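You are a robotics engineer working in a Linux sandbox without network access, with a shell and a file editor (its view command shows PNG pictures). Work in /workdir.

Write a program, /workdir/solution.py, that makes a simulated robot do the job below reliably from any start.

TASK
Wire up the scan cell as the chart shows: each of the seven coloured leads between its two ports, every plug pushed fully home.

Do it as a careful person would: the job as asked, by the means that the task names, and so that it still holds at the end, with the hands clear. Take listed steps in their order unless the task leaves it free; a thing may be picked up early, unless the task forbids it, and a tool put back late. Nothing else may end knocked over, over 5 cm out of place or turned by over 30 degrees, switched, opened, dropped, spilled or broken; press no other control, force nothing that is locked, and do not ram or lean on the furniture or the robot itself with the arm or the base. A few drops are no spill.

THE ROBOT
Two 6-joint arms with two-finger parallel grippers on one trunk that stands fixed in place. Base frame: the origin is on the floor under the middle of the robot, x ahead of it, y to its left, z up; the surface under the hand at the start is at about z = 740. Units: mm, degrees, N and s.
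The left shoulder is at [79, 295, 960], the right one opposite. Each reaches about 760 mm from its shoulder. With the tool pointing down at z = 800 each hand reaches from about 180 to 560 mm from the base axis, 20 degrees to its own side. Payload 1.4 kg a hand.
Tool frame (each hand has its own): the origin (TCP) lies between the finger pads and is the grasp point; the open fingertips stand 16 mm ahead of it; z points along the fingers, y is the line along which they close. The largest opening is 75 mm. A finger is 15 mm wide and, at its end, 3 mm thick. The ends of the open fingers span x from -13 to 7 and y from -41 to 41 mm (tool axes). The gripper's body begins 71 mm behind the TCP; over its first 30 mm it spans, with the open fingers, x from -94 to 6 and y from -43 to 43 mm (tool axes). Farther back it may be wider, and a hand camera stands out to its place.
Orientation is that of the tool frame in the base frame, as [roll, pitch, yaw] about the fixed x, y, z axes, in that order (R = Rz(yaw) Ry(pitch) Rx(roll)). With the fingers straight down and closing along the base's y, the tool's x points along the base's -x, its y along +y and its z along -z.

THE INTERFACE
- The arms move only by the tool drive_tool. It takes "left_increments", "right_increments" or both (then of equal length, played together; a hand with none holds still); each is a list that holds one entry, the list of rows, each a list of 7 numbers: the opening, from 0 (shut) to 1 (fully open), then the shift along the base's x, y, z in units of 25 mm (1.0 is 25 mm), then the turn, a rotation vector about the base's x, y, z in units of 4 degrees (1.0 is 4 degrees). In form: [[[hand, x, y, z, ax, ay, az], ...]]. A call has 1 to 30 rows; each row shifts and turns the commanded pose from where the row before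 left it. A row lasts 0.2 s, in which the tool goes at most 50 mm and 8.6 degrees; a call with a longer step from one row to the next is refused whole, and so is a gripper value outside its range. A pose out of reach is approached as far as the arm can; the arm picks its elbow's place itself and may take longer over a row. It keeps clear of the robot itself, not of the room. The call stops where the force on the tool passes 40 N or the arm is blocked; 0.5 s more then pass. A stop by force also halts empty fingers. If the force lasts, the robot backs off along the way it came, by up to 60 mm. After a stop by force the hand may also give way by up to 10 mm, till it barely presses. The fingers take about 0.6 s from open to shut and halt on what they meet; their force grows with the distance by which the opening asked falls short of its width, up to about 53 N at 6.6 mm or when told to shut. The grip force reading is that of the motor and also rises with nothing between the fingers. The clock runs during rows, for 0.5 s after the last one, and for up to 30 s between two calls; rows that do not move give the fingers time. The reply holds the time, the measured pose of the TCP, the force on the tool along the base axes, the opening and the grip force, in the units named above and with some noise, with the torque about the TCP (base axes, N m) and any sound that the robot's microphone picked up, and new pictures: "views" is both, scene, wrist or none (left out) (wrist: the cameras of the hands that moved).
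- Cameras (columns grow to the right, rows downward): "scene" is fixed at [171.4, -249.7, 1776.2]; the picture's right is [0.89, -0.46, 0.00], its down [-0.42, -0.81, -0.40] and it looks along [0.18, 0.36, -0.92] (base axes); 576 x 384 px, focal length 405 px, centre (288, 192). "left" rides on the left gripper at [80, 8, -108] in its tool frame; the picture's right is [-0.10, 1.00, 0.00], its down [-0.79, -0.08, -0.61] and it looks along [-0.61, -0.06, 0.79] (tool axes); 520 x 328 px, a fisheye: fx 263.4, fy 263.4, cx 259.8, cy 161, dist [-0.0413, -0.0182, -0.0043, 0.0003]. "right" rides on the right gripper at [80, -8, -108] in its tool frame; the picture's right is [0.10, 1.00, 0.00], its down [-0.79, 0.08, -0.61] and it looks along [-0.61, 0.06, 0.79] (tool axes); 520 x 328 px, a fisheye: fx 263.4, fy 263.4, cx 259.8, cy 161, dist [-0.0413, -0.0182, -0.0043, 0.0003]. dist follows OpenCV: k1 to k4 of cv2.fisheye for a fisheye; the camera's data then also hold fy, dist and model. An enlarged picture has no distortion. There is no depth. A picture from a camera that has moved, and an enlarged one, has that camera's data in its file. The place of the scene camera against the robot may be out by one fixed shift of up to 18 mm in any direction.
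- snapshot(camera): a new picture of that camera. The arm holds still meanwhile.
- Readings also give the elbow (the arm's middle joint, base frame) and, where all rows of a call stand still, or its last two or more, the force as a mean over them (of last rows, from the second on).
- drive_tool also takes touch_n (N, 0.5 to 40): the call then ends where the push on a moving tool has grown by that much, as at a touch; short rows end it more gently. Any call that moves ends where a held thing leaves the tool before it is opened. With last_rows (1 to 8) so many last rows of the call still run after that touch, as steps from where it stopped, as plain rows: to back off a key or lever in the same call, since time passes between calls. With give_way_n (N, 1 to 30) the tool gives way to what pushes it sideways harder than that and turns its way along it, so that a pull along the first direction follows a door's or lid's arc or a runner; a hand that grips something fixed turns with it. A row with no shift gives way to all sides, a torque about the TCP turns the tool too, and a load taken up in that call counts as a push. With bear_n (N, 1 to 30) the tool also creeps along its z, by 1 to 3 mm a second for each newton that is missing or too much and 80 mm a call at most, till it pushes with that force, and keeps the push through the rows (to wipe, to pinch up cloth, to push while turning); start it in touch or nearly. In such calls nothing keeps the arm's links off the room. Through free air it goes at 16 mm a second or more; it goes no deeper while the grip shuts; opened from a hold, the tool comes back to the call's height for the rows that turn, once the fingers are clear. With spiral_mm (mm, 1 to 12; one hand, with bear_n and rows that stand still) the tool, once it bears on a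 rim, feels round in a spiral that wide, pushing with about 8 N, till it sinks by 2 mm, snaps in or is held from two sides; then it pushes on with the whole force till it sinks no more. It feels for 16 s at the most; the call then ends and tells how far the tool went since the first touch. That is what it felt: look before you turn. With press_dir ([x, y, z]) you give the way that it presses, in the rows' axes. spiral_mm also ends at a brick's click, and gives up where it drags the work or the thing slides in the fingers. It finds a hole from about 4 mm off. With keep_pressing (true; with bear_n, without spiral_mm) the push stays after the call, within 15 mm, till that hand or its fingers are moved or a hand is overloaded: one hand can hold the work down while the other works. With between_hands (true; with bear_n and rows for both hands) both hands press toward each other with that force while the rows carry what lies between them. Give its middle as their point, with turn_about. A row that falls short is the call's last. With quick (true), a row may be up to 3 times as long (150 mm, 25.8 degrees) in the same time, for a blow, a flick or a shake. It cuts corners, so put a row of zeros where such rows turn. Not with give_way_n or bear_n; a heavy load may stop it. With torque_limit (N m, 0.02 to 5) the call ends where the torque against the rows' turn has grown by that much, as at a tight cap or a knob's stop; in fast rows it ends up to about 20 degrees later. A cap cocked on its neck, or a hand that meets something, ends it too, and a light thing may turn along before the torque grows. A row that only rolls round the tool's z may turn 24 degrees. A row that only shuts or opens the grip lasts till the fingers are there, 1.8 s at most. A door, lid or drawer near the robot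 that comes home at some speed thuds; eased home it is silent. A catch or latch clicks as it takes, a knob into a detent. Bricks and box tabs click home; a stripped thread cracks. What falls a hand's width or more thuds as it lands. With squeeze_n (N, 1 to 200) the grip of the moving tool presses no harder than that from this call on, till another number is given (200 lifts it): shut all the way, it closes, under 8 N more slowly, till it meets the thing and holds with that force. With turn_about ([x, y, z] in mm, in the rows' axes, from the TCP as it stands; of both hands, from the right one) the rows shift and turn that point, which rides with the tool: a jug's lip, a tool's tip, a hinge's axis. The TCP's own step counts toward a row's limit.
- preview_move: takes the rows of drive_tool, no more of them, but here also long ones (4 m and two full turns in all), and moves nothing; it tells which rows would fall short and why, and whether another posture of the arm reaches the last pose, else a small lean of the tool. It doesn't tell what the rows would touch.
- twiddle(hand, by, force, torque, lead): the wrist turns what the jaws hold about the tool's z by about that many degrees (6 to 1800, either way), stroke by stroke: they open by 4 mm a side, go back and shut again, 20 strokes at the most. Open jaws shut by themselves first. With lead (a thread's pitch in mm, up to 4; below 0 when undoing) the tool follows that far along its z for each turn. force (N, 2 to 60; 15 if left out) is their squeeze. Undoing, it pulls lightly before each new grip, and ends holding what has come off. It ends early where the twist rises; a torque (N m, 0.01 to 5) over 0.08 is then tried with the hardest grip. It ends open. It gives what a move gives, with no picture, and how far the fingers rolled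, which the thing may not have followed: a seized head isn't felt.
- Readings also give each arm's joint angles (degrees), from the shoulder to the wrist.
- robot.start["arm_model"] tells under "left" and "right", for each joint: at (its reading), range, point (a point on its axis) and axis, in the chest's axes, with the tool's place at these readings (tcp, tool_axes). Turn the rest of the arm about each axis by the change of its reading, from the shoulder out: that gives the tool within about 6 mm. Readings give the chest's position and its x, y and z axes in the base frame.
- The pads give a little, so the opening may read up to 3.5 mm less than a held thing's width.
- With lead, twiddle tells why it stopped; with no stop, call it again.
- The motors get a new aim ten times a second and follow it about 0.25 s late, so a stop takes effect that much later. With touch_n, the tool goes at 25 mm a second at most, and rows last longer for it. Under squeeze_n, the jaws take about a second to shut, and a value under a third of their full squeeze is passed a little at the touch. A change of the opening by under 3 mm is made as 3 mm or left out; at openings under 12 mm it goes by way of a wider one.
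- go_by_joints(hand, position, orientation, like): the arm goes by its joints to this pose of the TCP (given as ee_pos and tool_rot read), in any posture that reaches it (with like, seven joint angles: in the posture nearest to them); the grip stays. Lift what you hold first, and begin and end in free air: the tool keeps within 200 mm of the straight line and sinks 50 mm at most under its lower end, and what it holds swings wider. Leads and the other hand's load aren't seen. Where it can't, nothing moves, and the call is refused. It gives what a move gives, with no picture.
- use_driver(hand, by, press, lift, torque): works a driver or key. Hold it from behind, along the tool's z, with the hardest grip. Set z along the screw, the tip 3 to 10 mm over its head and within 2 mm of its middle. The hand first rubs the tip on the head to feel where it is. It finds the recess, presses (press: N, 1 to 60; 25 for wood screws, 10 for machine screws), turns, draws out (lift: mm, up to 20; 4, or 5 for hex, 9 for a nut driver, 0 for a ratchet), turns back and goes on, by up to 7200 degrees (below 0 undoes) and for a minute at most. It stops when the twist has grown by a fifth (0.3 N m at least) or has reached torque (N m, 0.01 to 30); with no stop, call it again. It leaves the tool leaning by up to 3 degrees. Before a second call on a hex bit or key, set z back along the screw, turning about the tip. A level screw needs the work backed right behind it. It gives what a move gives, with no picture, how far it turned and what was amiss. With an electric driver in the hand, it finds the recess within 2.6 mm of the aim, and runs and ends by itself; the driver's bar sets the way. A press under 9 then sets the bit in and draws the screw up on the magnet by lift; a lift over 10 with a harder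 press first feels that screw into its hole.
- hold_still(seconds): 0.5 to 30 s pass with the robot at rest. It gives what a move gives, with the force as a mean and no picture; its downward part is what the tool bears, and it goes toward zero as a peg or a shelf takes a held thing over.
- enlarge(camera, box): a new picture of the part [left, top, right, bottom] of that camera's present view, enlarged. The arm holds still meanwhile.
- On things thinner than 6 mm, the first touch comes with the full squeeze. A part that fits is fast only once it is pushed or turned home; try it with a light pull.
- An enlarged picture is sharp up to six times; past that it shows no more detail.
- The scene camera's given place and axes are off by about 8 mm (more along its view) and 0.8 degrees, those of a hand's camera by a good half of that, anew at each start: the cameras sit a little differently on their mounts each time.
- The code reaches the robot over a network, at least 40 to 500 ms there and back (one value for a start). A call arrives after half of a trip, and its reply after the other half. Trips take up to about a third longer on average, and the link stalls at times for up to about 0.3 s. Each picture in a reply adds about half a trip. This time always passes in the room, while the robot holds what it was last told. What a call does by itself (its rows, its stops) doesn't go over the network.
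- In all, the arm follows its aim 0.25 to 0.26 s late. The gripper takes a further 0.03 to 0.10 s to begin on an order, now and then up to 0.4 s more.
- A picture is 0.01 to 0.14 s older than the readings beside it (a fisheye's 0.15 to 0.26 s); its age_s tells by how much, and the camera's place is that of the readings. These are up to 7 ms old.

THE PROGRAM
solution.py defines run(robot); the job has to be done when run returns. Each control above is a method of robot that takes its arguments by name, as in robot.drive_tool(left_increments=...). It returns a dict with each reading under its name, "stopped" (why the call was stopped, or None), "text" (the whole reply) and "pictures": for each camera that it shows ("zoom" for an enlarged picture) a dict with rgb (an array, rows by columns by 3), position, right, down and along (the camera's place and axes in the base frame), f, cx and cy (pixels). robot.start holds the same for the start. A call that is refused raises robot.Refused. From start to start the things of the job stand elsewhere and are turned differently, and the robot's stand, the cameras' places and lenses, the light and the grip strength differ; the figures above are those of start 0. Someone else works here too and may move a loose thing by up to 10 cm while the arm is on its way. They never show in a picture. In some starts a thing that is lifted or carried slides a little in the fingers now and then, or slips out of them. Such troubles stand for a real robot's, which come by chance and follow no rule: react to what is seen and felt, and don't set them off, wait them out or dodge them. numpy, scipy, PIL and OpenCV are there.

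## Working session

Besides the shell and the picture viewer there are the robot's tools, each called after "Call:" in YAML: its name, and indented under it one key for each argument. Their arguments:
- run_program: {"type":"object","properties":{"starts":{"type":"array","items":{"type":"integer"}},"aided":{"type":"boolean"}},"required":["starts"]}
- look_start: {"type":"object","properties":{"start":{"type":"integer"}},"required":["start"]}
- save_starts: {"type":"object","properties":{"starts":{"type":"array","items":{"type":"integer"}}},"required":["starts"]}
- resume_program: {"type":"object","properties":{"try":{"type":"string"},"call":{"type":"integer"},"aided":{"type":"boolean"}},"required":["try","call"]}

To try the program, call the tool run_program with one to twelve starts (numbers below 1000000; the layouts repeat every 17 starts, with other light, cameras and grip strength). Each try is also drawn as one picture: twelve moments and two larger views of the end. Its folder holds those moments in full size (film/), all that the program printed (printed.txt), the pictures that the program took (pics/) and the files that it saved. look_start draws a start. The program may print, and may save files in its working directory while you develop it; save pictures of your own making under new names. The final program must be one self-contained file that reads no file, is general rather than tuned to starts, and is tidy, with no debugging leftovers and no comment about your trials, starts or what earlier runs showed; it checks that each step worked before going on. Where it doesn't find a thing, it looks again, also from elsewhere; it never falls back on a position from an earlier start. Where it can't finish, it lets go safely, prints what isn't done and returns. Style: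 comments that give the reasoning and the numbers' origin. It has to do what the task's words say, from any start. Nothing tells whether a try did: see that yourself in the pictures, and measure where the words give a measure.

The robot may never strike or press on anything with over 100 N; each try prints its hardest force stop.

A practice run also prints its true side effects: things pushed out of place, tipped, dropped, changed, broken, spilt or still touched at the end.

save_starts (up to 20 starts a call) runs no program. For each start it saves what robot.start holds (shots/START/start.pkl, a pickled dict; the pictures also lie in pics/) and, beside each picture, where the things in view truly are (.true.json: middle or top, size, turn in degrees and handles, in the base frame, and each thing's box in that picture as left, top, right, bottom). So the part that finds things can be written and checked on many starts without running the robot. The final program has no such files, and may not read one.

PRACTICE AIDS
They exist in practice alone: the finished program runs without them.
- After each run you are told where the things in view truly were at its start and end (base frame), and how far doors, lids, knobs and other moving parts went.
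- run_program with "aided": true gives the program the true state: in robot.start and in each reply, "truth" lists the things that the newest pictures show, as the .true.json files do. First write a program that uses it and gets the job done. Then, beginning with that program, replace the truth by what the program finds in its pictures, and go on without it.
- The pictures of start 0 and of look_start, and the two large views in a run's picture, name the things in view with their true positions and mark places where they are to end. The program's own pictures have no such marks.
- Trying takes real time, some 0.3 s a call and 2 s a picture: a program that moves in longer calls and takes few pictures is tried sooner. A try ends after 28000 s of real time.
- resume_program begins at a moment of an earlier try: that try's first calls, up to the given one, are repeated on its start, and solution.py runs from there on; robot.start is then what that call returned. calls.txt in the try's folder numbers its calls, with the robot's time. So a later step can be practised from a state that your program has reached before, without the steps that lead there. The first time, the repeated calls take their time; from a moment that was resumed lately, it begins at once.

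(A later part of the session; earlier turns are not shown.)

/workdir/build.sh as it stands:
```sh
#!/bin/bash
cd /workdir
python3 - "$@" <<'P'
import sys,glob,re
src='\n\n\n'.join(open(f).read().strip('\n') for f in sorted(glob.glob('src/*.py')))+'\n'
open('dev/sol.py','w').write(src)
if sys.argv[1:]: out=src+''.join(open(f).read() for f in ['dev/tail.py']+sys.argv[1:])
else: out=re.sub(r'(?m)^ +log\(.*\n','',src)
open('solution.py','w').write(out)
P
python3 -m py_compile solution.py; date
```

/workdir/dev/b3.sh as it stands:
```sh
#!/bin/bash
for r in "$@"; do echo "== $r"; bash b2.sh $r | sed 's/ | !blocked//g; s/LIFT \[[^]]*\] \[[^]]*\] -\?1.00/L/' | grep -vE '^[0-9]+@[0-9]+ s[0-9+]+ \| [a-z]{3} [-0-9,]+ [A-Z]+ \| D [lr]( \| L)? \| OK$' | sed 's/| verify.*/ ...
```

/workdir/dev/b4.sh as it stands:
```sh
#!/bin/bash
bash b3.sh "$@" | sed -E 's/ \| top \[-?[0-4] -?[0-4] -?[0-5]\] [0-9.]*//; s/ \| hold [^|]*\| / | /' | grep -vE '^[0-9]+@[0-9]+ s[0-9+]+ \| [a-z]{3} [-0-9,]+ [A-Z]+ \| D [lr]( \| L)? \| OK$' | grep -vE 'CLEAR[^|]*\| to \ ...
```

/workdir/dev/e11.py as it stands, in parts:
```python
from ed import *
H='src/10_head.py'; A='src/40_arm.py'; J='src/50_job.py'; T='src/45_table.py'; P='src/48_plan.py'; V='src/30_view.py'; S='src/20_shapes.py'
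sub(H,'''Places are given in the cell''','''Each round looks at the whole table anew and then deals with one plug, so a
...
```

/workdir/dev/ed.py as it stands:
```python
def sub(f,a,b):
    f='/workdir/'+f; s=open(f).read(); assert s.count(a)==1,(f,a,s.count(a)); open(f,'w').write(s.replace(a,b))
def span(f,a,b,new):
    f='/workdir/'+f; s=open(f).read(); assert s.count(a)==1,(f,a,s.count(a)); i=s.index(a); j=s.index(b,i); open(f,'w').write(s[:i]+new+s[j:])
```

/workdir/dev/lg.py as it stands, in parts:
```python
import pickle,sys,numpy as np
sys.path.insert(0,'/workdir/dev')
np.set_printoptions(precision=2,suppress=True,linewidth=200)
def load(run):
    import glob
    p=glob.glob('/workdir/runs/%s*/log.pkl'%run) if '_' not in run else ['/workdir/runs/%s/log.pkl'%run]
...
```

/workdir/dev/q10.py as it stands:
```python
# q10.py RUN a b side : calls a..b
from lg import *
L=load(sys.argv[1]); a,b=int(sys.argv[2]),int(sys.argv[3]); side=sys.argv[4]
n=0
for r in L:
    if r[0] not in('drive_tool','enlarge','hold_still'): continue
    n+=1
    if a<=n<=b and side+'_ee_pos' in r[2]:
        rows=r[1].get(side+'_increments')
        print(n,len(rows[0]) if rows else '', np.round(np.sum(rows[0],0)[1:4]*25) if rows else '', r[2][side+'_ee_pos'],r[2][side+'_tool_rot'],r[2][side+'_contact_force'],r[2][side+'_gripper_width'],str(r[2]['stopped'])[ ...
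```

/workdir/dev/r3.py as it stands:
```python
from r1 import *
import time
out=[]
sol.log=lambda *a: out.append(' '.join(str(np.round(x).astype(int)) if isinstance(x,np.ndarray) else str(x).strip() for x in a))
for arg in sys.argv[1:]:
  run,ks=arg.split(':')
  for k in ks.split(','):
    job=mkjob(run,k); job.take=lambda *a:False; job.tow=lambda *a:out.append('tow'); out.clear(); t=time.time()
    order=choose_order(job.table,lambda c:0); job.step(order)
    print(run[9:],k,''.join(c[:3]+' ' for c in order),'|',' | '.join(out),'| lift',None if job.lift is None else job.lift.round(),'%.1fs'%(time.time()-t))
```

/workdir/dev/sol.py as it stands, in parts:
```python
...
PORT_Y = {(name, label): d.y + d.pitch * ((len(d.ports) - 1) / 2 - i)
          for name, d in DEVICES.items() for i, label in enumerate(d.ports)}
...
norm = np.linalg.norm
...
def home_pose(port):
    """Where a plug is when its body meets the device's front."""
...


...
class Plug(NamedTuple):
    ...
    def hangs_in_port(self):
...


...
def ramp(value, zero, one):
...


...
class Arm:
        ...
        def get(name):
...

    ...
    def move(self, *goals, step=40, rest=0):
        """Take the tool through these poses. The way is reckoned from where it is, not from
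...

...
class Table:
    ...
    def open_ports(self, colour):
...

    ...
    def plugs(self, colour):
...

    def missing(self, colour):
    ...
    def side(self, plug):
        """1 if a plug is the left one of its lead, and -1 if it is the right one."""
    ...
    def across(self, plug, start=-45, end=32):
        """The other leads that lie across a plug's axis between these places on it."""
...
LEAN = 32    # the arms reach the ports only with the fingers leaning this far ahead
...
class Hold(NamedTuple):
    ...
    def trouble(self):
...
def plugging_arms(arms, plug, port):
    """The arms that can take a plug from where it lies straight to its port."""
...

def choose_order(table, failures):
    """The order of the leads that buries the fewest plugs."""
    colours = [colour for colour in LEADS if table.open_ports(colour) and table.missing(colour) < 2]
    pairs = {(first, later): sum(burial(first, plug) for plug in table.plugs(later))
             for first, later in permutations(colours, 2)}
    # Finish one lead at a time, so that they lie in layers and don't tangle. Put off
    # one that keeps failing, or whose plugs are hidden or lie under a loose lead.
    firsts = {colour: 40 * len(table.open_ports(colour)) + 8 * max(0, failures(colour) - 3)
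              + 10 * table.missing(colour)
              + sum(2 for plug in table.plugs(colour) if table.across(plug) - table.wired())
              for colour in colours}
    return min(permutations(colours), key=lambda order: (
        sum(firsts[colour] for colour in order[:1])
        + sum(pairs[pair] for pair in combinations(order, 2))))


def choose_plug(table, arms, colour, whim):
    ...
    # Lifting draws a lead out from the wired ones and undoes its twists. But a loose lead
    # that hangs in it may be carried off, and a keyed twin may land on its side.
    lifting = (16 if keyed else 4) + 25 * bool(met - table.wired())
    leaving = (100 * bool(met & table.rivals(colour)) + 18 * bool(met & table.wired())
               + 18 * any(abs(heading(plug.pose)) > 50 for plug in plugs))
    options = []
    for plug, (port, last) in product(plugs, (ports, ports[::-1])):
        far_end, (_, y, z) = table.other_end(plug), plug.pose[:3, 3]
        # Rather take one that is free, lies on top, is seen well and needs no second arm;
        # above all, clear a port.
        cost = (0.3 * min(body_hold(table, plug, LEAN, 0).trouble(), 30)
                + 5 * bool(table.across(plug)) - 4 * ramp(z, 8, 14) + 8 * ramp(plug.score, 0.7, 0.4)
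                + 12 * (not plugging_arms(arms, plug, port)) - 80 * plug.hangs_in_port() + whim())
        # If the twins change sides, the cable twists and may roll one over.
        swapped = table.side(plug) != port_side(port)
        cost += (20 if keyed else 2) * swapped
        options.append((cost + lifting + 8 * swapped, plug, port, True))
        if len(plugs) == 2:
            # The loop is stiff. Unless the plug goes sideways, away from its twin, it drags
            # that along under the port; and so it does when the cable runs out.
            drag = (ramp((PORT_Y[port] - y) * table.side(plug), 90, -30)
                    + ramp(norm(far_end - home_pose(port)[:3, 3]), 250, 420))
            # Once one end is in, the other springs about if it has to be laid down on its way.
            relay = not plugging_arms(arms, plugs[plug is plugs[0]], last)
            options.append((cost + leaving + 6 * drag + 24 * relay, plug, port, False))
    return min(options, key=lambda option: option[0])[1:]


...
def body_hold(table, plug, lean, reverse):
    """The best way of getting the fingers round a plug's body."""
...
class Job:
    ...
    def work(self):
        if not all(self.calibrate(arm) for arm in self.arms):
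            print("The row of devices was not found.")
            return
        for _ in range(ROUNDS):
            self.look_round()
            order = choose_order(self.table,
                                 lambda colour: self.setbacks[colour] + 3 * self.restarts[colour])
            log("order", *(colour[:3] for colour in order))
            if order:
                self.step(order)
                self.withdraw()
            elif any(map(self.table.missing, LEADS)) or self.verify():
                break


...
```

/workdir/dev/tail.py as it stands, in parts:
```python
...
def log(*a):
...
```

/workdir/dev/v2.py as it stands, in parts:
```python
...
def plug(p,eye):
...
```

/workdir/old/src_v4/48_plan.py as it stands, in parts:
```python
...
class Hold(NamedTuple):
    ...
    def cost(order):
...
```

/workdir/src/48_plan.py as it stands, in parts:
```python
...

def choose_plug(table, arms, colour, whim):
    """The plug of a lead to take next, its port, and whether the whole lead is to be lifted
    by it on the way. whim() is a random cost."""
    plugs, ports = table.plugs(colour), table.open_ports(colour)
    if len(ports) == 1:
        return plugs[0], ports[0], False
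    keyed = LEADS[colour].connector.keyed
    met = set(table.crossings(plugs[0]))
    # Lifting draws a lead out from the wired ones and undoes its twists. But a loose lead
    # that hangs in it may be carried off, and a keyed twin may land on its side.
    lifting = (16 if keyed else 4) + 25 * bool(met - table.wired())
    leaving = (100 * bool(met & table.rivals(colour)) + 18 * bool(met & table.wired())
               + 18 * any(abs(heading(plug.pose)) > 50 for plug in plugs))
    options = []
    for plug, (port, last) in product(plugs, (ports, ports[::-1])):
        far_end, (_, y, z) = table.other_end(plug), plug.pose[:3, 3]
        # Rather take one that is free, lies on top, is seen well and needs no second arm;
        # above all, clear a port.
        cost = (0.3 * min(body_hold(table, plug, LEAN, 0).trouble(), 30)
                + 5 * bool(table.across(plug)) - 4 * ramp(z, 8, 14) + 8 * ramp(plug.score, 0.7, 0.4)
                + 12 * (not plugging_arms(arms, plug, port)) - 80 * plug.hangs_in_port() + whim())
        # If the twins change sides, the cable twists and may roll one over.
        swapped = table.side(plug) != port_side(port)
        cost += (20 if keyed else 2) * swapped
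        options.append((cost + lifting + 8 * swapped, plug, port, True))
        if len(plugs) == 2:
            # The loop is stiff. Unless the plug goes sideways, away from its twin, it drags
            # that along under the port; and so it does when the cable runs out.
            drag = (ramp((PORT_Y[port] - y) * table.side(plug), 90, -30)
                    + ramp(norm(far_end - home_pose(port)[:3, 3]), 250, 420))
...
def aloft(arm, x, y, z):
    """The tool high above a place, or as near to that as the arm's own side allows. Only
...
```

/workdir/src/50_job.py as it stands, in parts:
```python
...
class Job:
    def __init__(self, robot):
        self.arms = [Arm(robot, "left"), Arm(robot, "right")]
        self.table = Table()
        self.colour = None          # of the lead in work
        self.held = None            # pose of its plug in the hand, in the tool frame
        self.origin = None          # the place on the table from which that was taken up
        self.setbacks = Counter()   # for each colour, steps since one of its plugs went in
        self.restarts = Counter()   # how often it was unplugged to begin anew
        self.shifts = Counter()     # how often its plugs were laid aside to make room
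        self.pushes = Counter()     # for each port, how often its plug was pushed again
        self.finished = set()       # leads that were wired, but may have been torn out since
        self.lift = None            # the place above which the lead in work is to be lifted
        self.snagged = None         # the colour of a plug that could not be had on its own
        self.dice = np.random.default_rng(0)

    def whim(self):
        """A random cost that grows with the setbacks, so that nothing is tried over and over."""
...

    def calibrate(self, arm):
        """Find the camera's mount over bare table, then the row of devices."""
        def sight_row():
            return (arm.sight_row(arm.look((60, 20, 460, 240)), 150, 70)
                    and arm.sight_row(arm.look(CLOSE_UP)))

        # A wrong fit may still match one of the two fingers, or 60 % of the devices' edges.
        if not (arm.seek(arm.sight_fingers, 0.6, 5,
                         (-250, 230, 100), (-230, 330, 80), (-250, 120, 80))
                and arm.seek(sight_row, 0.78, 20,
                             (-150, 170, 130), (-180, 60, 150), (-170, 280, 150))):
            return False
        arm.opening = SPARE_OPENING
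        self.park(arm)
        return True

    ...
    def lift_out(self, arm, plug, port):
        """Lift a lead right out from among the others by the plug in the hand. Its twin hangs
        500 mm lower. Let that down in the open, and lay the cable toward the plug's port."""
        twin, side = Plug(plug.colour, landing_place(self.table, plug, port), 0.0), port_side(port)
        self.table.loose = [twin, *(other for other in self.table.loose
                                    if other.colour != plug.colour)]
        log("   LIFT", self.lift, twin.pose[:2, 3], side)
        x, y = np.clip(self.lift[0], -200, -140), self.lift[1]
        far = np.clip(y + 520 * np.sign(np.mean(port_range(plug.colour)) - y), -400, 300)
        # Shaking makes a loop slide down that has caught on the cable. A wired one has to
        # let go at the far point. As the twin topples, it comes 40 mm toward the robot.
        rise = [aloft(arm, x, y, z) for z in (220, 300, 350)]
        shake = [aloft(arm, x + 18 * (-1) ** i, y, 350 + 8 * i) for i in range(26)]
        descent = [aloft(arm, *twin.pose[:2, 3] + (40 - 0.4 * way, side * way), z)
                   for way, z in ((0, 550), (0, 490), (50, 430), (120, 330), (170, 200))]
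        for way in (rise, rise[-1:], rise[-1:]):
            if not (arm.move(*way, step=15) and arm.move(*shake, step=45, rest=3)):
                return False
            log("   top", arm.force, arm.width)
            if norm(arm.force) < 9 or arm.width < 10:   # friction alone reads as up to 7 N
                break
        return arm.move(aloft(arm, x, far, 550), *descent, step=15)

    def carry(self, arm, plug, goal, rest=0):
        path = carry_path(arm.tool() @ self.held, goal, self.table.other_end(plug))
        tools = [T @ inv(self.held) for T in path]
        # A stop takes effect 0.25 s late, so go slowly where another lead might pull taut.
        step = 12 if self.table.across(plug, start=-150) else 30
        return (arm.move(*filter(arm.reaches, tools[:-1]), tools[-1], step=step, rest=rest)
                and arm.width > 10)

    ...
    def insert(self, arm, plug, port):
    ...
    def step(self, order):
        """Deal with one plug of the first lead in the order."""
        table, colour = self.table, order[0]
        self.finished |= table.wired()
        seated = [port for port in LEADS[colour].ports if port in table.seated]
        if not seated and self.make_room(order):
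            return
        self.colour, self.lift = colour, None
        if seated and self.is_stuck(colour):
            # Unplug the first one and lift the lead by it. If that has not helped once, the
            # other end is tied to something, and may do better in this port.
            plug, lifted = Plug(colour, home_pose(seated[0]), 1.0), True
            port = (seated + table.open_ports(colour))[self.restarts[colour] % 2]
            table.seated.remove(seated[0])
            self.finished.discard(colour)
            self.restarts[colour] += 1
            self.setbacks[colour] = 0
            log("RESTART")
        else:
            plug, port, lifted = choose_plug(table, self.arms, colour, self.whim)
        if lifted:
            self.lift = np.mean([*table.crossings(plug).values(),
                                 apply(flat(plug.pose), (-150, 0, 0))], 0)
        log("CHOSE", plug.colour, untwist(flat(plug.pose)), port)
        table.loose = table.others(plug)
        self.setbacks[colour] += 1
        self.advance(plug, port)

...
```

```bash
cd /workdir/dev; for s in 3; do echo -n "== $s"; bash b2.sh 031_start$s | sed 's/ | !blocked//g; s/LIFT \[[^]]*\] \[[^]]*\] -\?1.00/L/; s/ | hold [^|]*| / | /' | cut -c1-200; done; bash b4.sh 031_start{20,37,88}
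```

```text
== 3
0@16 s0+14 | CLEAR gre -112,293,1  | to [-130 372 21]
1@35 s0+14 | blu -88,187,34 LSD | D l | OK
2@58 s1+13 | blu -76,168,-28 SCD | D l | OK
3@81 s2+12 | CLEAR yel -111,-176,-28  | to [-170 -176 -25]
4@100 s2+12 | CLEAR yel -164,-182,-29  | to [-170 -181 -25]
5@118 s2+12 | CLEAR yel -82,-144,-36  | to [-150 -124 -25]
6@137 s2+12 | CLEAR bla -127,-308,-7  | to [-170 -318 -11]
7@155 s2+12 | red -96,-68,-8 PSA | D r | OK
8@178 s3+11 | red -136,-44,56 SCP | D r | held 1.04 [-0 -0 1 0 5 -0] 1.00 | OK
9@202 s4+10 | yel -104,-172,-30 SCS | D l | L | top [1 -3 2] 15.00 | OK
10@230 s5+9 | yel -111,138,18 LSS | D l | OK
11@254 s6+8 | ora -126,23,1 SLI | D r | OK
12@276 s7+7 | ora -146,44,62 SCL | D l | OK
13@299 s8+6 | gre -110,249,0 SCG | D l | L | top [-0 0 -2] 15.00 | OK
14@328 s9+5 | gre -114,126,19 LGO | D l | OK
15@351 s10+4 | pur -132,-378,-20 SCS | D r | OK
16@374 s11+3 | pur -254,-288,-93 RSU | RELAY left 32 0 [-90 -150 0]
17@394 s11+3 | pur -83,-153,6 RSU | D r | OK
18@420 s12+2 | bla -151,-270,-48 PSB | D r | L | !pop | top [0 -0 -2] 15.00 | OK
19@448 s12+2 | red -229,-282,-44 PSA | D r | OK
20@472 s13+1 | bla -190,-348,18 RSP | D r | OK
21@495 s14+0 | AGAIN orange 15.00 [-4 2 4] | AGAIN red 15.00 [-2 1 4]
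22@540 s14+0 | cpu 155.21
== 031_start20
7@166 s4+10 | yel -82,-146,-5 LSS | D l | L | !pop | OK
9@222 s5+9 | yel -171,170,-45 SCS | D l | !force on 40 N | SQUARED 44.38 15.40 | OK
13@324 s9+5 | gre -100,150,28 LGO | D l | MISSED | MISSED | !force on 41 N | MISSED | MISSED | ASIDE [30 -45 0] 0.00
16@433 s11+3 | pur -238,-340,-88 RSU | D r | held 1.11 [-2 -0 -6 0 -6 0] 1.00 | OK
17@455 s12+2 | bla -126,-246,-39 RSP | D r | L | top [3 1 -10] 15.00 | !pop | !pop | held 1.07 [-1 0 2 0 -8 0] 1.00 | OK
18@488 s12+2 | pur -165,-53,48 SCS | D r | inspect 0.43 [0 -0 6 -0 0 -5] | held 1.16 [2 0 2 -0 -9 -0] 0.90 | OK
19@515 s13+1 | bla -191,-168,-154 PSB | RELAY right 32 180 [-110 -220 -60] | inspect 0.34 [-13 0 6 -0 -0 179]
20@524 s13+1 | bla -191,-168,-154 PSB | RELAY right 32 180 [-110 -220 -60] | inspect 0.37 [-14 -0 6 -0 -0 179]
21@533 s13+1 | bla -191,-168,-154 PSB | RELAY right 32 180 [-110 -220 -60] | inspect 0.46 [-14 -0 6 -0 -0 177] | TOW r 11.20 [-222 -168 0] [60 -60 0]
22@547 s13+1 | bla -188,-171,-157 PSB | RELAY right 32 180 [-110 -220 -60] | snag 0.90 0.12 | pick False 25.90
23@567 s13+1 | RESTART | bla -15,-316,0 RSP | D r | TOW r 1.70 [-51 -314 25] [-60 90 0] | !pop thud
24@583 s12+2 | bla -112,-259,-92 RSP | D r | inspect 0.48 [-8 2 6 -0 0 178]
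25@592 s12+2 | bla -112,-260,-90 RSP | D r | pick True 12.20 | L | top [4 1 -6] 11.90 | !pop pop | held 0.77 [9 0 0 1 -11 0] 0.77 | ASIDE [-15 105 0] 0.00
26@620 s10+4 | pur -139,-36,50 SCS | D r | L | !pop pop | top [2 0 -6] 14.70 | OK
27@647 s10+3
28@657 s10+3
29@663 s10+3 | red -57,-269,-130 PSA | RELAY right 32 180 [-90 -240 -80]
30@680 s10+4 | red -82,-252,-121 PSA | RELAY right 32 180 [-90 -240 -80]
31@698 s10+4 | red -52,-240,-115 PSA | RELAY right 32 180 [-90 -240 -80]
32@716 s10+3
33@726 s10+3
34@732 s10+3 | red -64,-249,-104 PSA | RELAY right 10 0 [-90 -240 0]
35@750 s10+4 | pur -133,-197,4 RSU | D r | snag 0.34 0.24 | pick False 26.20
36@770 s10+4 | pur -131,-196,6 RSU | D r | TOW r 2.24 [-175 -192 13] [-45 -30 0]
37@786 s10+4 | RESTART | red -15,-100,0 SCP | D r | L | OK
39@837 s11+3 | red -89,-289,-75 PSA | D r | pick True 11.90 | OK
40@861 s12+2 | bla -92,-179,79 RSP | D r | inspect 0.45 [-16 8 23 7 -67 154] | TOW r 12.87 [-71 -157 0] [-90 75 0]
41@876 s12+2 | bla -90,-182,91 PSB | D r | inspect 0.22 [9 -0 6 0 0 -9] | TOW r 20.60 [-193 -161 2] [-105 45 0]
42@892 s12+2 | bla -98,-169,57 RSP | D r | TOW r 12.00 [-79 -132 0] [-75 105 0]
43@906 s12+2 | bla -98,-168,56 RSP | D r | inspect 0.33 [1 -2 18 6 -55 150] | TOW r 20.20 [-174 -294 2] [-45 -120 0]
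44@921 s12+2 | bla -99,-168,60 PSB | D r | inspect 0.34 [2 -2 17 4 -67 139] | TOW r 17.95 [-177 -253 0] [-60 -120 0]
45@938 s12+2 | bla -96,-161,88 RSP | D r | inspect 0.46 [-0 2 14 -46 -18 1] | pick False 25.90
46@958 s12+2 | bla -109,-183,75 RSP | D r | TOW r 13.20 [-70 -157 0] [-60 120 0]
47@972 s12+2 | bla -107,-187,73 RSP | D r | TOW r 11.33 [-96 -167 0] [15 60 0]
48@988 s12+2 | bla -103,-164,41 PSB | D r | inspect 0.34 [6 -3 6 0 0 -5] | TOW r 30.32 [-64 -184 0] [-90 75 0] | !! stopped in row 7 (right hand): the held thing left the tool; the commanded pose is now the measur
49@1005 s12+2 | bla -137,-173,-124 PSB | RELAY right 32 180 [-90 -140 -60] | inspect 0.47 [9 3 29 104 -13 25] | pick False 31.80
50@1019 s12+1
51@1029 s12+2 | bla -138,-175,-124 PSB | RELAY right 32 180 [-190 -80 -40] | inspect 0.44 [11 4 28 -42 -20 0] | pick False 26.60
52@1046 s12+2 | bla -132,-192,-46 RSP | D r | TOW r 12.22 [-93 -234 0] [-15 -105 0]
53@1060 s12+2 | bla -122,-159,53 RSP | D r | L | !pop | top [4 1 -10] 14.70 | top [1 -0 -15] 14.70 | !pop | top [1 0 -8] 14.70 | !pop | held 1.08 [-9 -0 -1 0 -5 -0] 1.00 | ASIDE [-30 30 0] 0.00
54@1094 s9+5 | pur -243,-231,175 RSU | RELAY right -10 180 [-90 -350 60] | pick True 12.20
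55@1114 s9+5 | pur -88,-338,100 RSU | D r | pick True 11.90 | ASIDE [-30 75 0] 52.00
56@1135 s9+5 | pur -158,-239,19 RSU | D r | inspect 0.40 [-13 0 33 20 115 127] | TOW r 13.06 [-118 -237 1] [90 15 0]
57@1149 s9+5 | pur -158,-244,10 RSU | D r | TOW r 37.98 [-158 -302 0] [30 -90 0]
58@1165 s9+5 | RESTART | pur -15,-60,0 SCS | D r | !pop | L | top [1 0 -6] 14.70 | OK
59@1192 s9+5 | pur -185,-187,-137 RSU | RELAY right 32 180 [-190 -210 -60] | inspect 0.47 [-2 1 6 0 -0 4] | hold 32 -16 4.57 0.00 0 32
60@1212 s9+5 | pur -191,-196,-76 RSU | D r | inspect 0.39 [-11 4 22 -29 -75 -149]
61@1221 s9+5 | pur -191,-196,-81 RSU | D r | inspect 0.25 [-1 7 6 0 0 -4] | TOW r 17.60 [-181 -81 0] [0 120 0]
62@1236 s9+5 | pur -187,-199,-92 RSU | RELAY right 10 0 [-150 -250 0] | inspect 0.44 [-1 2 12 46 14 -6] | snag 0.58 0.20 | pick False 25.90
63@1256 s9+5 | RESTART | pur -15,-60,0 RSU | D r | TOW r 1.45 [-50 -64 23] [-105 60 0] | !pop
64@1271 s8+6 | red -68,-238,-71 PSA | D r | pick True 11.90 | L | OK | cpu 503.94
== 031_start37
7@163 s4+10 | yel -87,-237,-22 SCS | RELAY right 32 0 [-190 -10 0]
10@227 s6+8 | yel -170,-28,64 LSS | RELAY right 32 0 [-170 -20 0]
11@246 s6+8 | yel -159,-12,41 LSS | D l | L | !force on 40 N | OK
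13@297 s8+6 | gre -112,251,0 SCG | D l | L | !pop force on 41 N | ASIDE [-45 45 0] 0.00
14@321 s7+7 | blu -188,288,-134 LSD | RELAY left 32 180 [-110 360 -80] | hold 32 8 4.50 3.23 0 32
15@341 s7+7 | blu -120,347,60 LSD | D l
16@350 s7+7 | blu -120,347,61 LSD | D l | TOW l 7.82 [-84 409 28] [45 0 0]
17@364 s7+6
18@374 s7+7 | RESTART | blu -15,100,0 SCD | D l | !pop | L | OK
19@400 s7+7 | blu -138,148,-103 LSD | D l | snag 0.54 0.39 | pick False 25.90
20@418 s7+7 | blu -148,113,-106 LSD | D l | TOW l 1.70 [-139 143 5] [45 -90 0] | !out of reach | !out of reach | !out of reach
21@431 s7+7 | blu -148,113,-107 LSD | D l | pick True 12.10 | ASIDE [45 15 0] 52.00
22@452 s7+7 | blu -77,351,-10 LSD | D l | pick True 11.80 | ASIDE [45 30 0] 52.00
23@473 s7+7 | RESTART | blu -15,100,0 LSD | D l | !pop | L | OK
24@500 s7+7 | blu -176,153,-23 SCD | D l | pick False 31.80
27@565 s9+5 | gre -192,151,63 LGO | D l | pick True 11.90 | OK
28@588 s10+4 | pur -134,-380,-22 SCS | D r | held 1.24 [-1 -0 -1 -0 -8 0] 1.00 | OK
29@610 s11+3 | pur -211,-292,-89 RSU | D r | TOW r 1.64 [-214 -240 5] [90 15 0]
30@625 s11+3 | pur -119,-268,-70 RSU | D r | pick True 12.00 | ASIDE [30 -30 0] 52.00
32@670 s12+2 | bla -167,-255,-91 PSB | D r | TOW r 13.31 [-153 -187 5] [-30 30 0]
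33@685 s12+2 | bla -19,-273,-42 RSP | TOW r 1.06 [-45 -248 0] [-60 45 0]
34@699 s12+2 | bla -54,-243,-49 RSP | D r | pick True 12.00 | L | !pop | OK
36@750 s13+1 | bla -114,-133,33 PSB | D r | snag -0.13 0.63 | pick False 25.90
37@770 s13+0
38@780 s13+0
39@786 s13+0 | RESTART | bla -15,-316,0 RSP | D r | TOW r 10.77 [-46 -316 23] [-60 75 0] | !pop force on 40 N
40@801 s12+1
41@811 s12+1
43@844 s13+1 | bla -136,-181,-57 PSB | D r | inspect 0.29 [-15 -2 8 -1 -107 -118]
44@853 s13+1 | bla -136,-181,-54 PSB | D r | inspect 0.27 [-24 -1 15 -6 -106 -122]
45@862 s13+1 | bla -135,-182,-48 PSB | D r | inspect 0.23 [-2 -2 9 82 6 -18] | TOW r 10.28 [-165 -150 18] [45 30 0]
46@876 s13+1 | bla -129,-179,-29 PSB | D r | inspect 0.13 [-1 -3 6 -0 -0 4] | TOW r 12.97 [-175 -152 3] [-60 45 0]
47@893 s13+1 | RESTART | bla -15,-316,0 PSB | D r | !pop | L | OK
48@923 s13+1 | bla -144,-199,-65 RSP | D r | inspect 0.40 [-13 -0 6 -0 0 -179]
49@932 s13+1 | bla -144,-199,-65 RSP | D r | inspect 0.48 [-20 -0 12 -14 -68 -155]
50@941 s13+1 | bla -144,-199,-65 RSP | D r | inspect 0.42 [3 0 6 -0 0 1] | pick False 32.00
51@954 s13+1 | bla -158,-117,98 RSP | D r | inspect 0.15 [-5 -2 6 -0 0 -175] | TOW r 11.13 [-153 -186 2] [60 -120 0]
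52@971 s13+1 | RESTART | bla -15,-436,0 PSB | D r | !pop | L | OK
53@999 s13+0
54@1009 s13+0
55@1015 s13+0 | RESTART | bla -15,-436,0 RSP | D r | !pop | L | OK
56@1042 s13+0
57@1052 s13+0
58@1058 s13+0 | RESTART | bla -15,-316,0 RSP | D r | !pop | L | OK
59@1088 s13+1 | bla -131,-174,-15 PSB | D r | inspect 0.31 [9 -1 7 87 16 6]
60@1097 s13+1 | bla -130,-175,-16 PSB | D r | inspect 0.24 [5 -0 6 -0 -0 -8]
61@1106 s13+1 | bla -130,-176,-17 PSB | D r | inspect 0.28 [11 0 6 87 15 8] | TOW r 14.40 [-215 -159 0] [-45 15 0]
62@1124 s13+1 | bla -144,-168,-22 PSB | D r | inspect 0.25 [-0 -1 6 0 0 5] | TOW r 13.44 [-205 -146 2] [-45 15 0]
63@1140 s13+1 | RESTART | bla -15,-316,0 PSB | D r | !pop | L | OK
64@1170 s13+0
65@1180 s13+0
66@1186 s13+0 | RESTART | bla -15,-436,0 PSB | D r | !pop | L | OK
67@1212 s13+1 | bla -145,-165,-149 RSP | RELAY right 32 180 [-110 -220 -60] | inspect 0.36 [-2 -0 6 -0 0 -1]
68@1221 s13+1 | bla -145,-165,-149 RSP | RELAY right 32 180 [-110 -220 -60] | inspect 0.33 [-2 -0 6 -0 -0 -2]
69@1230 s13+1 | bla -144,-165,-161 RSP | RELAY right 32 180 [-110 -220 -60] | inspect 0.41 [-8 -0 6 -0 -0 -179] | TOW r 19.80 [-267 -228 2] [-15 -45 0]
70@1246 s13+1 | bla -131,-158,19 RSP | D r | inspect 0.24 [0 -1 6 -0 -0 -0] | TOW r 15.60 [-228 -186 0] [-30 -45 0] | cpu 504.32
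== 031_start88
7@165 s4+10 | yel -80,-238,-19 SCS | RELAY right 32 0 [-190 -10 0]
10@228 s6+8 | yel -81,-146,9 SCS | RELAY right 32 0 [-90 -70 0]
13@303 s8+6 | yel -160,6,69 LSS | D l | TOW l 2.06 [-174 -38 4] [-30 -30 0]
14@318 s8+6 | yel -70,-79,24 SCS | D l | L | held 1.14 [-8 0 3 -0 2 0] 1.00 | OK
17@395 s11+3 | pur -252,-342,-82 RSU | D r | held 1.21 [0 0 -3 -0 -18 0] 1.00 | OK
18@418 s12+2 | bla -156,-258,-73 PSB | D r | L | held 0.70 [16 0 -1 0 -4 0] 1.00 | ASIDE [-60 0 0] 0.00
19@449 s12+2 | bla -143,-410,-23 RSP | D r | pick True 11.80 | L | held 0.85 [-1 -0 -1 0 -8 -0] 1.00 | OK
20@475 s13+1 | bla -143,-422,-3 PSB | D r | pick True 12.20 | OK
21@498 s14+0 | AGAIN purple 14.70 [7 4 -4] | AGAIN red 14.90 [-5 -2 1] | AGAIN red 14.90 [-3 0 1] | AGAIN black 11.80 [-3 0 1]
22@562 s14+0 | cpu 150.90
```

```bash
cd /workdir/dev
python3 top.py 3 0.5 031_start20:15,16,17,18,19,23 031_start37:32,36,43
```

```text
(no output)
```

View /workdir/tmp/a.png

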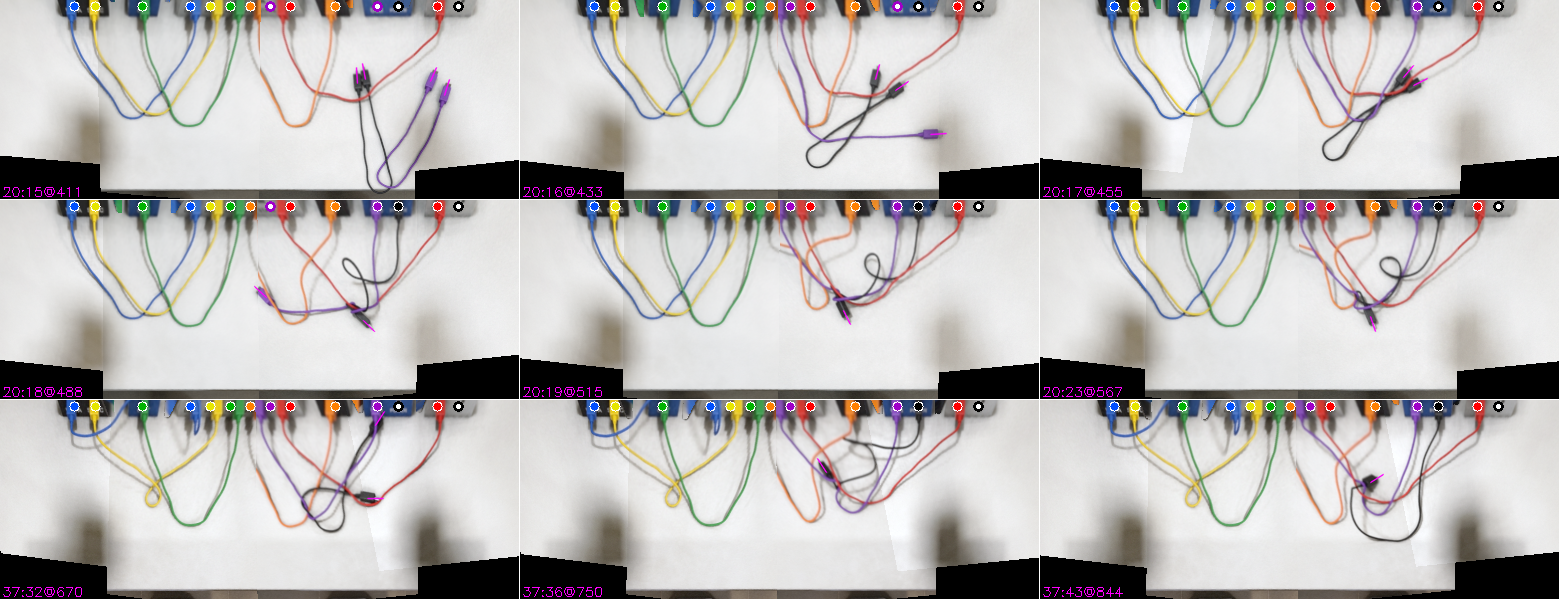

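```bash
cd /workdir/dev; cp ../src/50_job.py ../old/50_job_origin.py; cat > /tmp/e.py <<'P'
import sys; sys.path.insert(0,'/workdir/dev')
from ed import *
f='src/50_job.py'
sub(f,'''        self.snagged = None ''','''        self.futile = {}            # for a colour, where the plug lies by which it didn't lift out
        self.snagged = None ''')
span(f,'''        for way in (rise, rise[-1:], rise[-1:]):''','''    def carry(self''','''        # A hard pull draws a loop into a knot. So if the lead is held, try its other end first.
        gently = self.futile.pop(plug.colour, None) is None
        for way in (rise, rise[-1:], rise[-1:]):
            free = arm.move(*way, step=15) and arm.move(*shake, step=45, rest=3)
            taut = norm(arm.force) > 9   # friction alone reads as up to 7 N
            log("   top", arm.force, arm.width)
            if not (free and taut):
                break
        if free and not (taut and gently) and arm.move(aloft(arm, x, far, 550), *descent, step=15):
            return True
        self.futile[plug.colour] = self.origin
        return False

''')
sub(f,'''choose_plug(table, self.arms, colour, self.whim)''','''choose_plug(table, self.arms, colour, self.dislike)''')
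sub(f,'''    def calibrate(self, arm):''','''    def dislike(self, plug):
        """The same, and more for a plug by which its lead was lifted in vain."""
        place = self.futile.get(plug.colour)
        return self.whim() + 40 * (place is not None and plug is min(
            self.table.plugs(plug.colour), key=lambda plug: norm((plug.pose - place)[:2, 3])))

    def calibrate(self, arm):''')
f='src/48_plan.py'
sub(f,'''def choose_plug(table, arms, colour, whim):''','''def choose_plug(table, arms, colour, dislike):''')
sub(f,'''whim() is a random cost."""
    plugs''','''dislike(plug) is a further cost."""
    plugs''')
sub(f,'''- 80 * plug.hangs_in_port() + whim())''','''- 80 * plug.hangs_in_port()
                + dislike(plug))''')
P
python3 /tmp/e.py; sed -i 's/^ROUNDS=.*/ROUNDS=4/' resume.py; cd ..; bash build.sh dev/resume.py
```

```text
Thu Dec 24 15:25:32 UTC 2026
```

Call:
resume_program:
  try: "028_start156"
  call: 287

```text
start 156: the program ran to its end; ended at 790 s after 105 calls; force stops 0; side effects: none; picture: runs/032_start156/film.png
truly, at the start (base frame, mm): blue lead middle [374.0, 143.0, 743.0]; blue plug middle [471.0, 233.0, 746.0], turned -56.0 degrees; blue plug middle [494.0, 198.0, 746.0], turned -57.0 degrees; yellow lead middle [356.0, -42.0, 743.0]; yellow plug middle [478.0, -101.0, 746.0], turned -126.0 degrees; yellow plug middle [449.0, -132.0, 746.0], turned -119.0 degrees; green lead middle [317.0, 315.0, 743.0]; green plug middle [448.0, 338.0, 746.0], turned -89.0 degrees; green plug middle [449.0, 296.0, 746.0], turned -89.0 degrees; orange lead middle [301.0, 84.0, 744.0]; orange plug middle [428.0, 111.0, 747.0], turned -88.0 degrees; orange plug middle [434.0, 69.0, 746.0], turned -88.0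 degrees; purple lead middle [294.0, -296.0, 743.0]; purple plug middle [424.0, -333.0, 746.0], turned -110.0 degrees; purple plug middle [397.0, -363.0, 746.0], turned -108.0 degrees; red lead middle [342.0, -17.0, 745.0]
truly, at the end (base frame, mm): blue lead middle [429.0, 262.0, 754.0]; blue plug middle [545.0, 376.0, 772.0], turned -90.0 degrees; blue plug middle [545.0, 145.0, 772.0], turned -90.0 degrees; yellow lead middle [438.0, 195.0, 773.0]; yellow plug middle [544.0, 105.0, 772.0], turned -90.0 degrees; yellow plug middle [544.0, 333.0, 772.0], turned -89.0 degrees; green lead middle [314.0, 336.0, 743.0]; green plug middle [433.0, 419.0, 746.0], turned -68.0 degrees; green plug middle [449.0, 296.0, 746.0], turned -90.0 degrees; orange lead middle [421.0, -61.0, 755.0]; orange plug middle [545.0, 25.0, 772.0], turned -89.0 degrees; orange plug middle [545.0, -145.0, 772.0], turned -90.0 degrees; purple lead middle [440.0, -161.0, 761.0]; purple plug middle [542.0, -15.0, 772.0], turned -90.0 degrees; purple plug middle [541.0, -231.0, 772.0], turned -86.0 degrees; red lead middle [303.0, 57.0, 754.0]
Not done: no green plug in LIGHT GATE OUT
Not done: no green plug in SCAN CONTROLLER GATE
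Not done: no red plug in SCAN CONTROLLER POWER
Not done: no red plug in POWER SUPPLY A
```

```bash
cd /workdir/dev; bash b2.sh 032_start156 | cut -c1-400; python3 top.py 2 0.6 032_start156:1-3
```

```text
0@5 s8+6 | red -196,-115,-50 SCP | D r | SQUARED 19.55 15.00 | LIFT [-192 37 2] [-130 -230] 1.00 | top [7 11 -10] 14.70 | top [4 6 -8] 14.70 | top [5 7 -5] 14.70 | ASIDE [0 -75 0] 0.00
1@36 s8+6 | ora -113,39,5 SLI | D r | LIFT [-201 50 2] [-130 -70] -1.00 | top [0 4 2] 14.70 | OK
2@63 s9+5 | ora -135,-92,38 SCL | D l | OK
3@85 s10+4 | red -184,168,91 PSA | RELAY left 10 0 [-190 50 0] | SQUARED -31.24 16.40 | cpu 19.17
```

View /workdir/tmp/a.png

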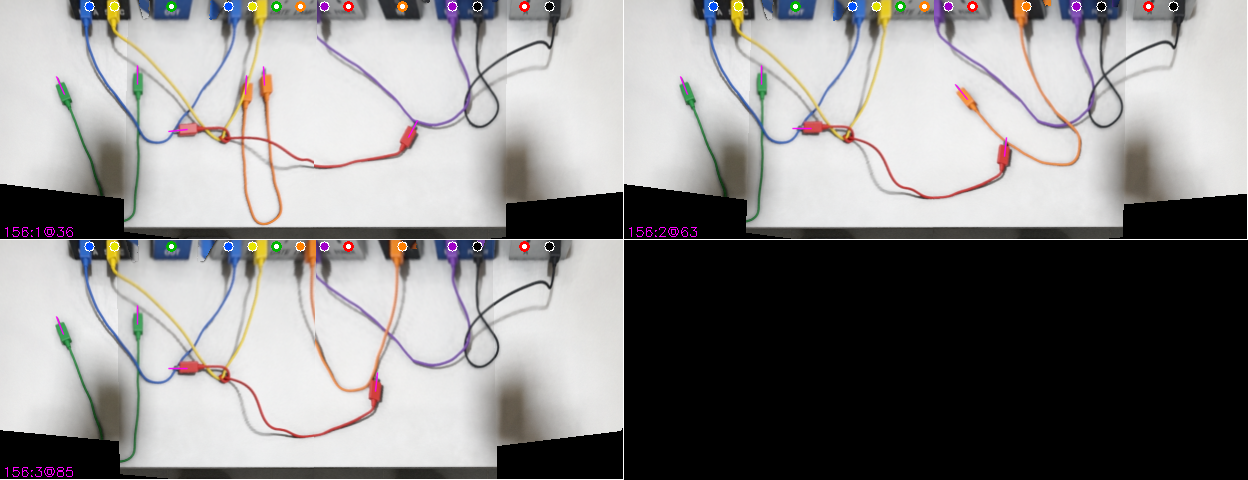

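```bash
cd /workdir/dev; cat > exp.py <<'P'
def choose_order(table,failures):
    return tuple(c for c in ('red',) if len(table.open_ports(c))==2 and table.missing(c)<2)
Job.verify=lambda self: True
ROUNDS=4
P
cd ..; bash build.sh dev/resume.py dev/exp.py
```

```text
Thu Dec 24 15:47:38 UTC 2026
```

Call:
resume_program:
  try: "028_start156"
  call: 287

```text
start 156: the program ran to its end; ended at 748 s after 84 calls; force stops 0; side effects: none; picture: runs/033_start156/film.png
truly, at the start (base frame, mm): blue lead middle [374.0, 143.0, 743.0]; blue plug middle [471.0, 233.0, 746.0], turned -56.0 degrees; blue plug middle [494.0, 198.0, 746.0], turned -57.0 degrees; yellow lead middle [356.0, -42.0, 743.0]; yellow plug middle [478.0, -101.0, 746.0], turned -126.0 degrees; yellow plug middle [449.0, -132.0, 746.0], turned -119.0 degrees; green lead middle [317.0, 315.0, 743.0]; green plug middle [448.0, 338.0, 746.0], turned -89.0 degrees; green plug middle [449.0, 296.0, 746.0], turned -89.0 degrees; orange lead middle [301.0, 84.0, 744.0]; orange plug middle [428.0, 111.0, 747.0], turned -88.0 degrees; orange plug middle [434.0, 69.0, 746.0], turned -88.0 degrees; purple lead middle [294.0, -296.0, 743.0]; purple plug middle [424.0, -333.0, 746.0], turned -110.0 degrees; purple plug middle [397.0, -363.0, 746.0], turned -108.0 degrees; red lead middle [342.0, -17.0, 745.0]
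truly, at the end (base frame, mm): blue lead middle [429.0, 261.0, 754.0]; blue plug middle [545.0, 376.0, 772.0], turned -90.0 degrees; blue plug middle [545.0, 145.0, 772.0], turned -90.0 degrees; yellow lead middle [445.0, 186.0, 787.0]; yellow plug middle [543.0, 105.0, 772.0], turned -90.0 degrees; yellow plug middle [543.0, 334.0, 772.0], turned -89.0 degrees; green lead middle [314.0, 336.0, 743.0]; green plug middle [433.0, 419.0, 746.0], turned -68.0 degrees; green plug middle [449.0, 296.0, 746.0], turned -89.0 degrees; orange lead middle [313.0, 95.0, 743.0]; orange plug middle [436.0, 120.0, 746.0], turned -97.0 degrees; orange plug middle [449.0, 85.0, 746.0], turned -88.0 degrees; purple lead middle [440.0, -161.0, 761.0]; purple plug middle [542.0, -15.0, 772.0], turned -90.0 degrees; purple plug middle [541.0, -231.0, 772.0], turned -86.0 degrees; red lead middle [433.0, -11.0, 770.0]
Not done: no green plug in LIGHT GATE OUT
Not done: no green plug in SCAN CONTROLLER GATE
Not done: no orange plug in SCAN CONTROLLER LAMP
Not done: no orange plug in SIGNAL LAMP IN
Not done: no red plug in POWER SUPPLY A
```

```bash
cd /workdir/dev; bash b2.sh 033_start156 | cut -c1-400
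```

```text
0@5 s8+6 | red -196,-115,-51 SCP | D r | LIFT [-192 37 2] [-130 -230] 1.00 | top [8 10 -16] 14.70 | top [5 3 -16] 14.70 | top [6 8 -10] 14.70 | ASIDE [0 -75 0] 0.00
1@32 s8+6 | red -175,180,78 SCP | RELAY left 32 0 [-190 0 0]
2@54 s8+6 | red -176,17,-7 SCP | D r | hold 32 16 4.58 0.01 0 32 | pick True 11.90 | LIFT [-222 58 2] [-130 -230] 1.00 | top [0 3 2] 11.90 | OK
3@84 s9+5 | cpu 18.51
```

```bash
cd /workdir/dev; python3 top.py 2 0.6 033_start156:2-3; python3 q10.py 033_start156 62 70 right
```

```text
62 2 [0. 0. 0.] [373.2, 65.5, 766.0] [-178.5, 31.1, 176.9] [0.5, 0.8, -0.3] 12.6 None
63 2 [0. 0. 0.] [372.8, 63.8, 765.7] [-178.3, 30.9, 176.9] [0.5, 0.2, -0.4] 11.9 None
64 8 [-34.   6.  41.] [337.5, 71.6, 806.4] [-179.2, 30.8, 176.7] [1.9, 2.5, -2.4] 11.9 None
66 22 [  7. -10. 293.] [344.2, 66.8, 1082.7] [-164.3, 77.4, -162.2] [4.2, 2.6, -7.4] 11.9 None
67 29 [-18.  -6. 214.] [328.1, 57.4, 1311.0] [-15.8, 85.2, -17.8] [0.9, 3.8, 2.9] 11.9 None
68 30 [  31. -388.  -15.] [353.9, -328.1, 1294.4] [-62.4, 88.8, -62.0] [-1.1, -1.2, 0.1] 11.9 None
69 30 [  52.  259. -206.] [410.6, -71.4, 1097.1] [-169.9, 79.9, -169.5] [-0.4, -1.4, -0.7] 11.9 None
70 11 [ -18.   57. -137.] [393.9, -16.4, 958.9] [-176.6, 54.3, -177.2] [-1.6, -3.1, -0.1] 11.9 None
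```

View /workdir/tmp/a.png

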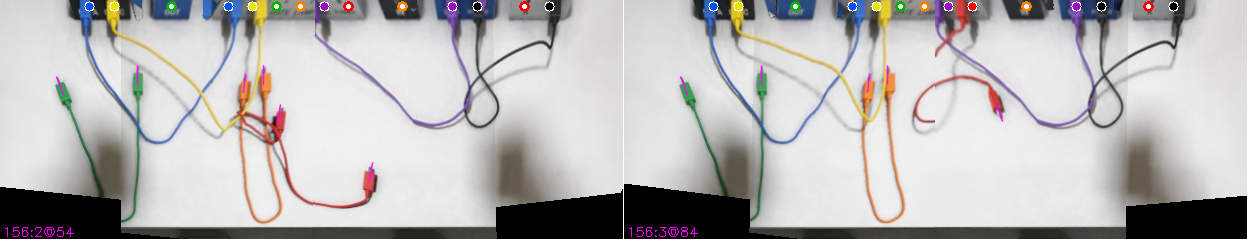

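```bash
cd /workdir/dev; cat > /tmp/e.py <<'P'
import sys; sys.path.insert(0,'/workdir/dev')
from ed import *
f='src/48_plan.py'
span(f,'''        # Rather take one that is free, lies on top''','''        # If the twins change sides''','''        inward = ramp((PORT_Y[port] - y) * table.side(plug), 90, -30)   # not away from its twin
        # Rather take one that is free, lies on top and is seen well; above all, clear a port.
        cost = (0.3 * min(body_hold(table, plug, LEAN, 0).trouble(), 30)
                + 5 * bool(table.across(plug)) - 4 * ramp(z, 8, 14) + 8 * ramp(plug.score, 0.7, 0.4)
                - 80 * plug.hangs_in_port() + dislike(plug))
        # Laid down across its twin for the other arm, it makes a loop that may become a knot.
        cost += (12 + 6 * inward) * (not plugging_arms(arms, plug, port))
''')
sub(f,'''            drag = (ramp((PORT_Y[port] - y) * table.side(plug), 90, -30)
                    + ramp(norm(far_end - home_pose(port)[:3, 3]), 250, 420))
''','''            drag = inward + ramp(norm(far_end - home_pose(port)[:3, 3]), 250, 420)
''')
sub(f,'''def choose_order(table, failures):
    """The order of the leads that buries the fewest plugs."""''','''def choose_order(table, reluctance):
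    """The order of the leads that buries the fewest plugs. reluctance(colour) is a further
    cost for beginning with one."""''')
sub(f,'''    # one that keeps failing, or whose plugs are hidden or lie under a loose lead.
    firsts = {colour: 40 * len(table.open_ports(colour)) + 8 * max(0, failures(colour) - 3)
''','''    # one whose plugs are hidden or lie under a loose lead.
    firsts = {colour: 40 * len(table.open_ports(colour)) + reluctance(colour)
''')
f='src/50_job.py'
sub(f,'''            order = choose_order(self.table,
                                 lambda colour: self.setbacks[colour] + 3 * self.restarts[colour])
''','''            order = choose_order(self.table, self.reluctance)
''')
sub(f,'''    def calibrate(self, arm):''','''    def reluctance(self, colour):
        """Put off a lead that keeps failing, but free a caught one before more lie on it."""
        failures = self.setbacks[colour] + 3 * self.restarts[colour]
        return 8 * max(0, failures - 3) - 8 * (colour in self.futile)

    def calibrate(self, arm):''')
P
python3 /tmp/e.py; cd ..; bash build.sh dev/none.py; cd dev;  python3 r3.py 028_start156:11 028_start139:11 025_start88:11 025_start71:11 028_start111:13 028_start130:3,14 027_start90:4; awk 'length>100' sol.py | grep -v "log("; grep -n "def lift_out" -A32 sol.py
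```

```text
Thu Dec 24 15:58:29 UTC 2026
156 11 red ora gre  | CHOSE red [-83 -18   0   0   0 -41] ('POWER SUPPLY', 'A') | RELAY left 32 0 [-130  -40    0] | lift [-158.   92.    3.] 1.4s
139 11 red ora gre  | CHOSE red [-82 -18   0   0   0 -41] ('POWER SUPPLY', 'A') | RELAY left 32 0 [-130  -40    0] | lift [-162.  101.    3.] 1.3s
88 11 red ora gre  | CHOSE red [-91 -20   0   0   0 -47] ('POWER SUPPLY', 'A') | RELAY left 32 0 [-130  -40    0] | lift [-158.   97.    3.] 1.4s
71 11 red ora gre  | CHOSE red [-87 -20   0   0   0 -44] ('POWER SUPPLY', 'A') | RELAY left 32 0 [-130  -40    0] | lift [-159.   92.    3.] 1.4s
111 13 red ora  | CHOSE red [-147  -58    0    0    0  -31] ('POWER SUPPLY', 'A') | RELAY left 32 0 [-190  -80    0] | lift None 1.1s
130 3 yel pur bla red ora gre  | CHOSE yellow [-149 -108    0    0    0   18] ('LINE SENSOR', 'SYNC') | RELAY right 32 0 [-150  -20    0] | lift None 1.4s
130 14 ora gre  | CHOSE orange [-102   80    0    0    0  -55] ('SIGNAL LAMP', 'IN') | RELAY left 32 0 [-130   40    0] | lift [-165.  184.    3.] 1.3s
90 4 yel pur bla red ora gre  | CHOSE yellow [ -48 -175    0    0    0   -1] ('LINE SENSOR', 'SYNC') | RELAY right 32 0 [-110 -100    0] | lift [-198. -173.    0.] 1.5s
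1731:    def lift_out(self, arm, plug, port):
1732-        """Lift a lead right out from among the others by the plug in the hand. Its twin hangs
1733-        500 mm lower. Let that down in the open, and lay the cable toward the plug's port."""
1734-        twin, side = Plug(plug.colour, landing_place(self.table, plug, port), 0.0), port_side(port)
1735-        self.table.loose = [twin, *(other for other in self.table.loose
1736-                                    if other.colour != plug.colour)]
1737-        log("   LIFT", self.lift, twin.pose[:2, 3], side)
1738-        x, y = np.clip(self.lift[0], -200, -140), self.lift[1]
1739-        far = np.clip(y + 520 * np.sign(np.mean(port_range(plug.colour)) - y), -400, 300)
1740-        # Shaking makes a loop slide down that has caught on the cable. A wired one has to
1741-        # let go at the far point. As the twin topples, it comes 40 mm toward the robot.
1742-        rise = [aloft(arm, x, y, z) for z in (220, 300, 350)]
1743-        shake = [aloft(arm, x + 18 * (-1) ** i, y, 350 + 8 * i) for i in range(26)]
1744-        descent = [aloft(arm, *twin.pose[:2, 3] + (40 - 0.4 * way, side * way), z)
1745-                   for way, z in ((0, 550), (0, 490), (50, 430), (120, 330), (170, 200))]
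1746-        # A hard pull draws a loop into a knot. So if the lead is held, try its other end first.
1747-        gently = self.futile.pop(plug.colour, None) is None
1748-        for way in (rise, rise[-1:], rise[-1:]):
1749-            free = arm.move(*way, step=15) and arm.move(*shake, step=45, rest=3)
1750-            taut = norm(arm.force) > 9   # friction alone reads as up to 7 N
1751-            log("   top", arm.force, arm.width)
1752-            if not (free and taut):
1753-                break
1754-        if free and not (taut and gently) and arm.move(aloft(arm, x, far, 550), *descent, step=15):
1755-            return True
1756-        self.futile[plug.colour] = self.origin
1757-        return False
1758-
1759-    def carry(self, arm, plug, goal, rest=0):
1760-        path = carry_path(arm.tool() @ self.held, goal, self.table.other_end(plug))
1761-        tools = [T @ inv(self.held) for T in path]
1762-        # A stop takes effect 0.25 s late, so go slowly where another lead might pull taut.
1763-        step = 12 if self.table.across(plug, start=-150) else 30
```

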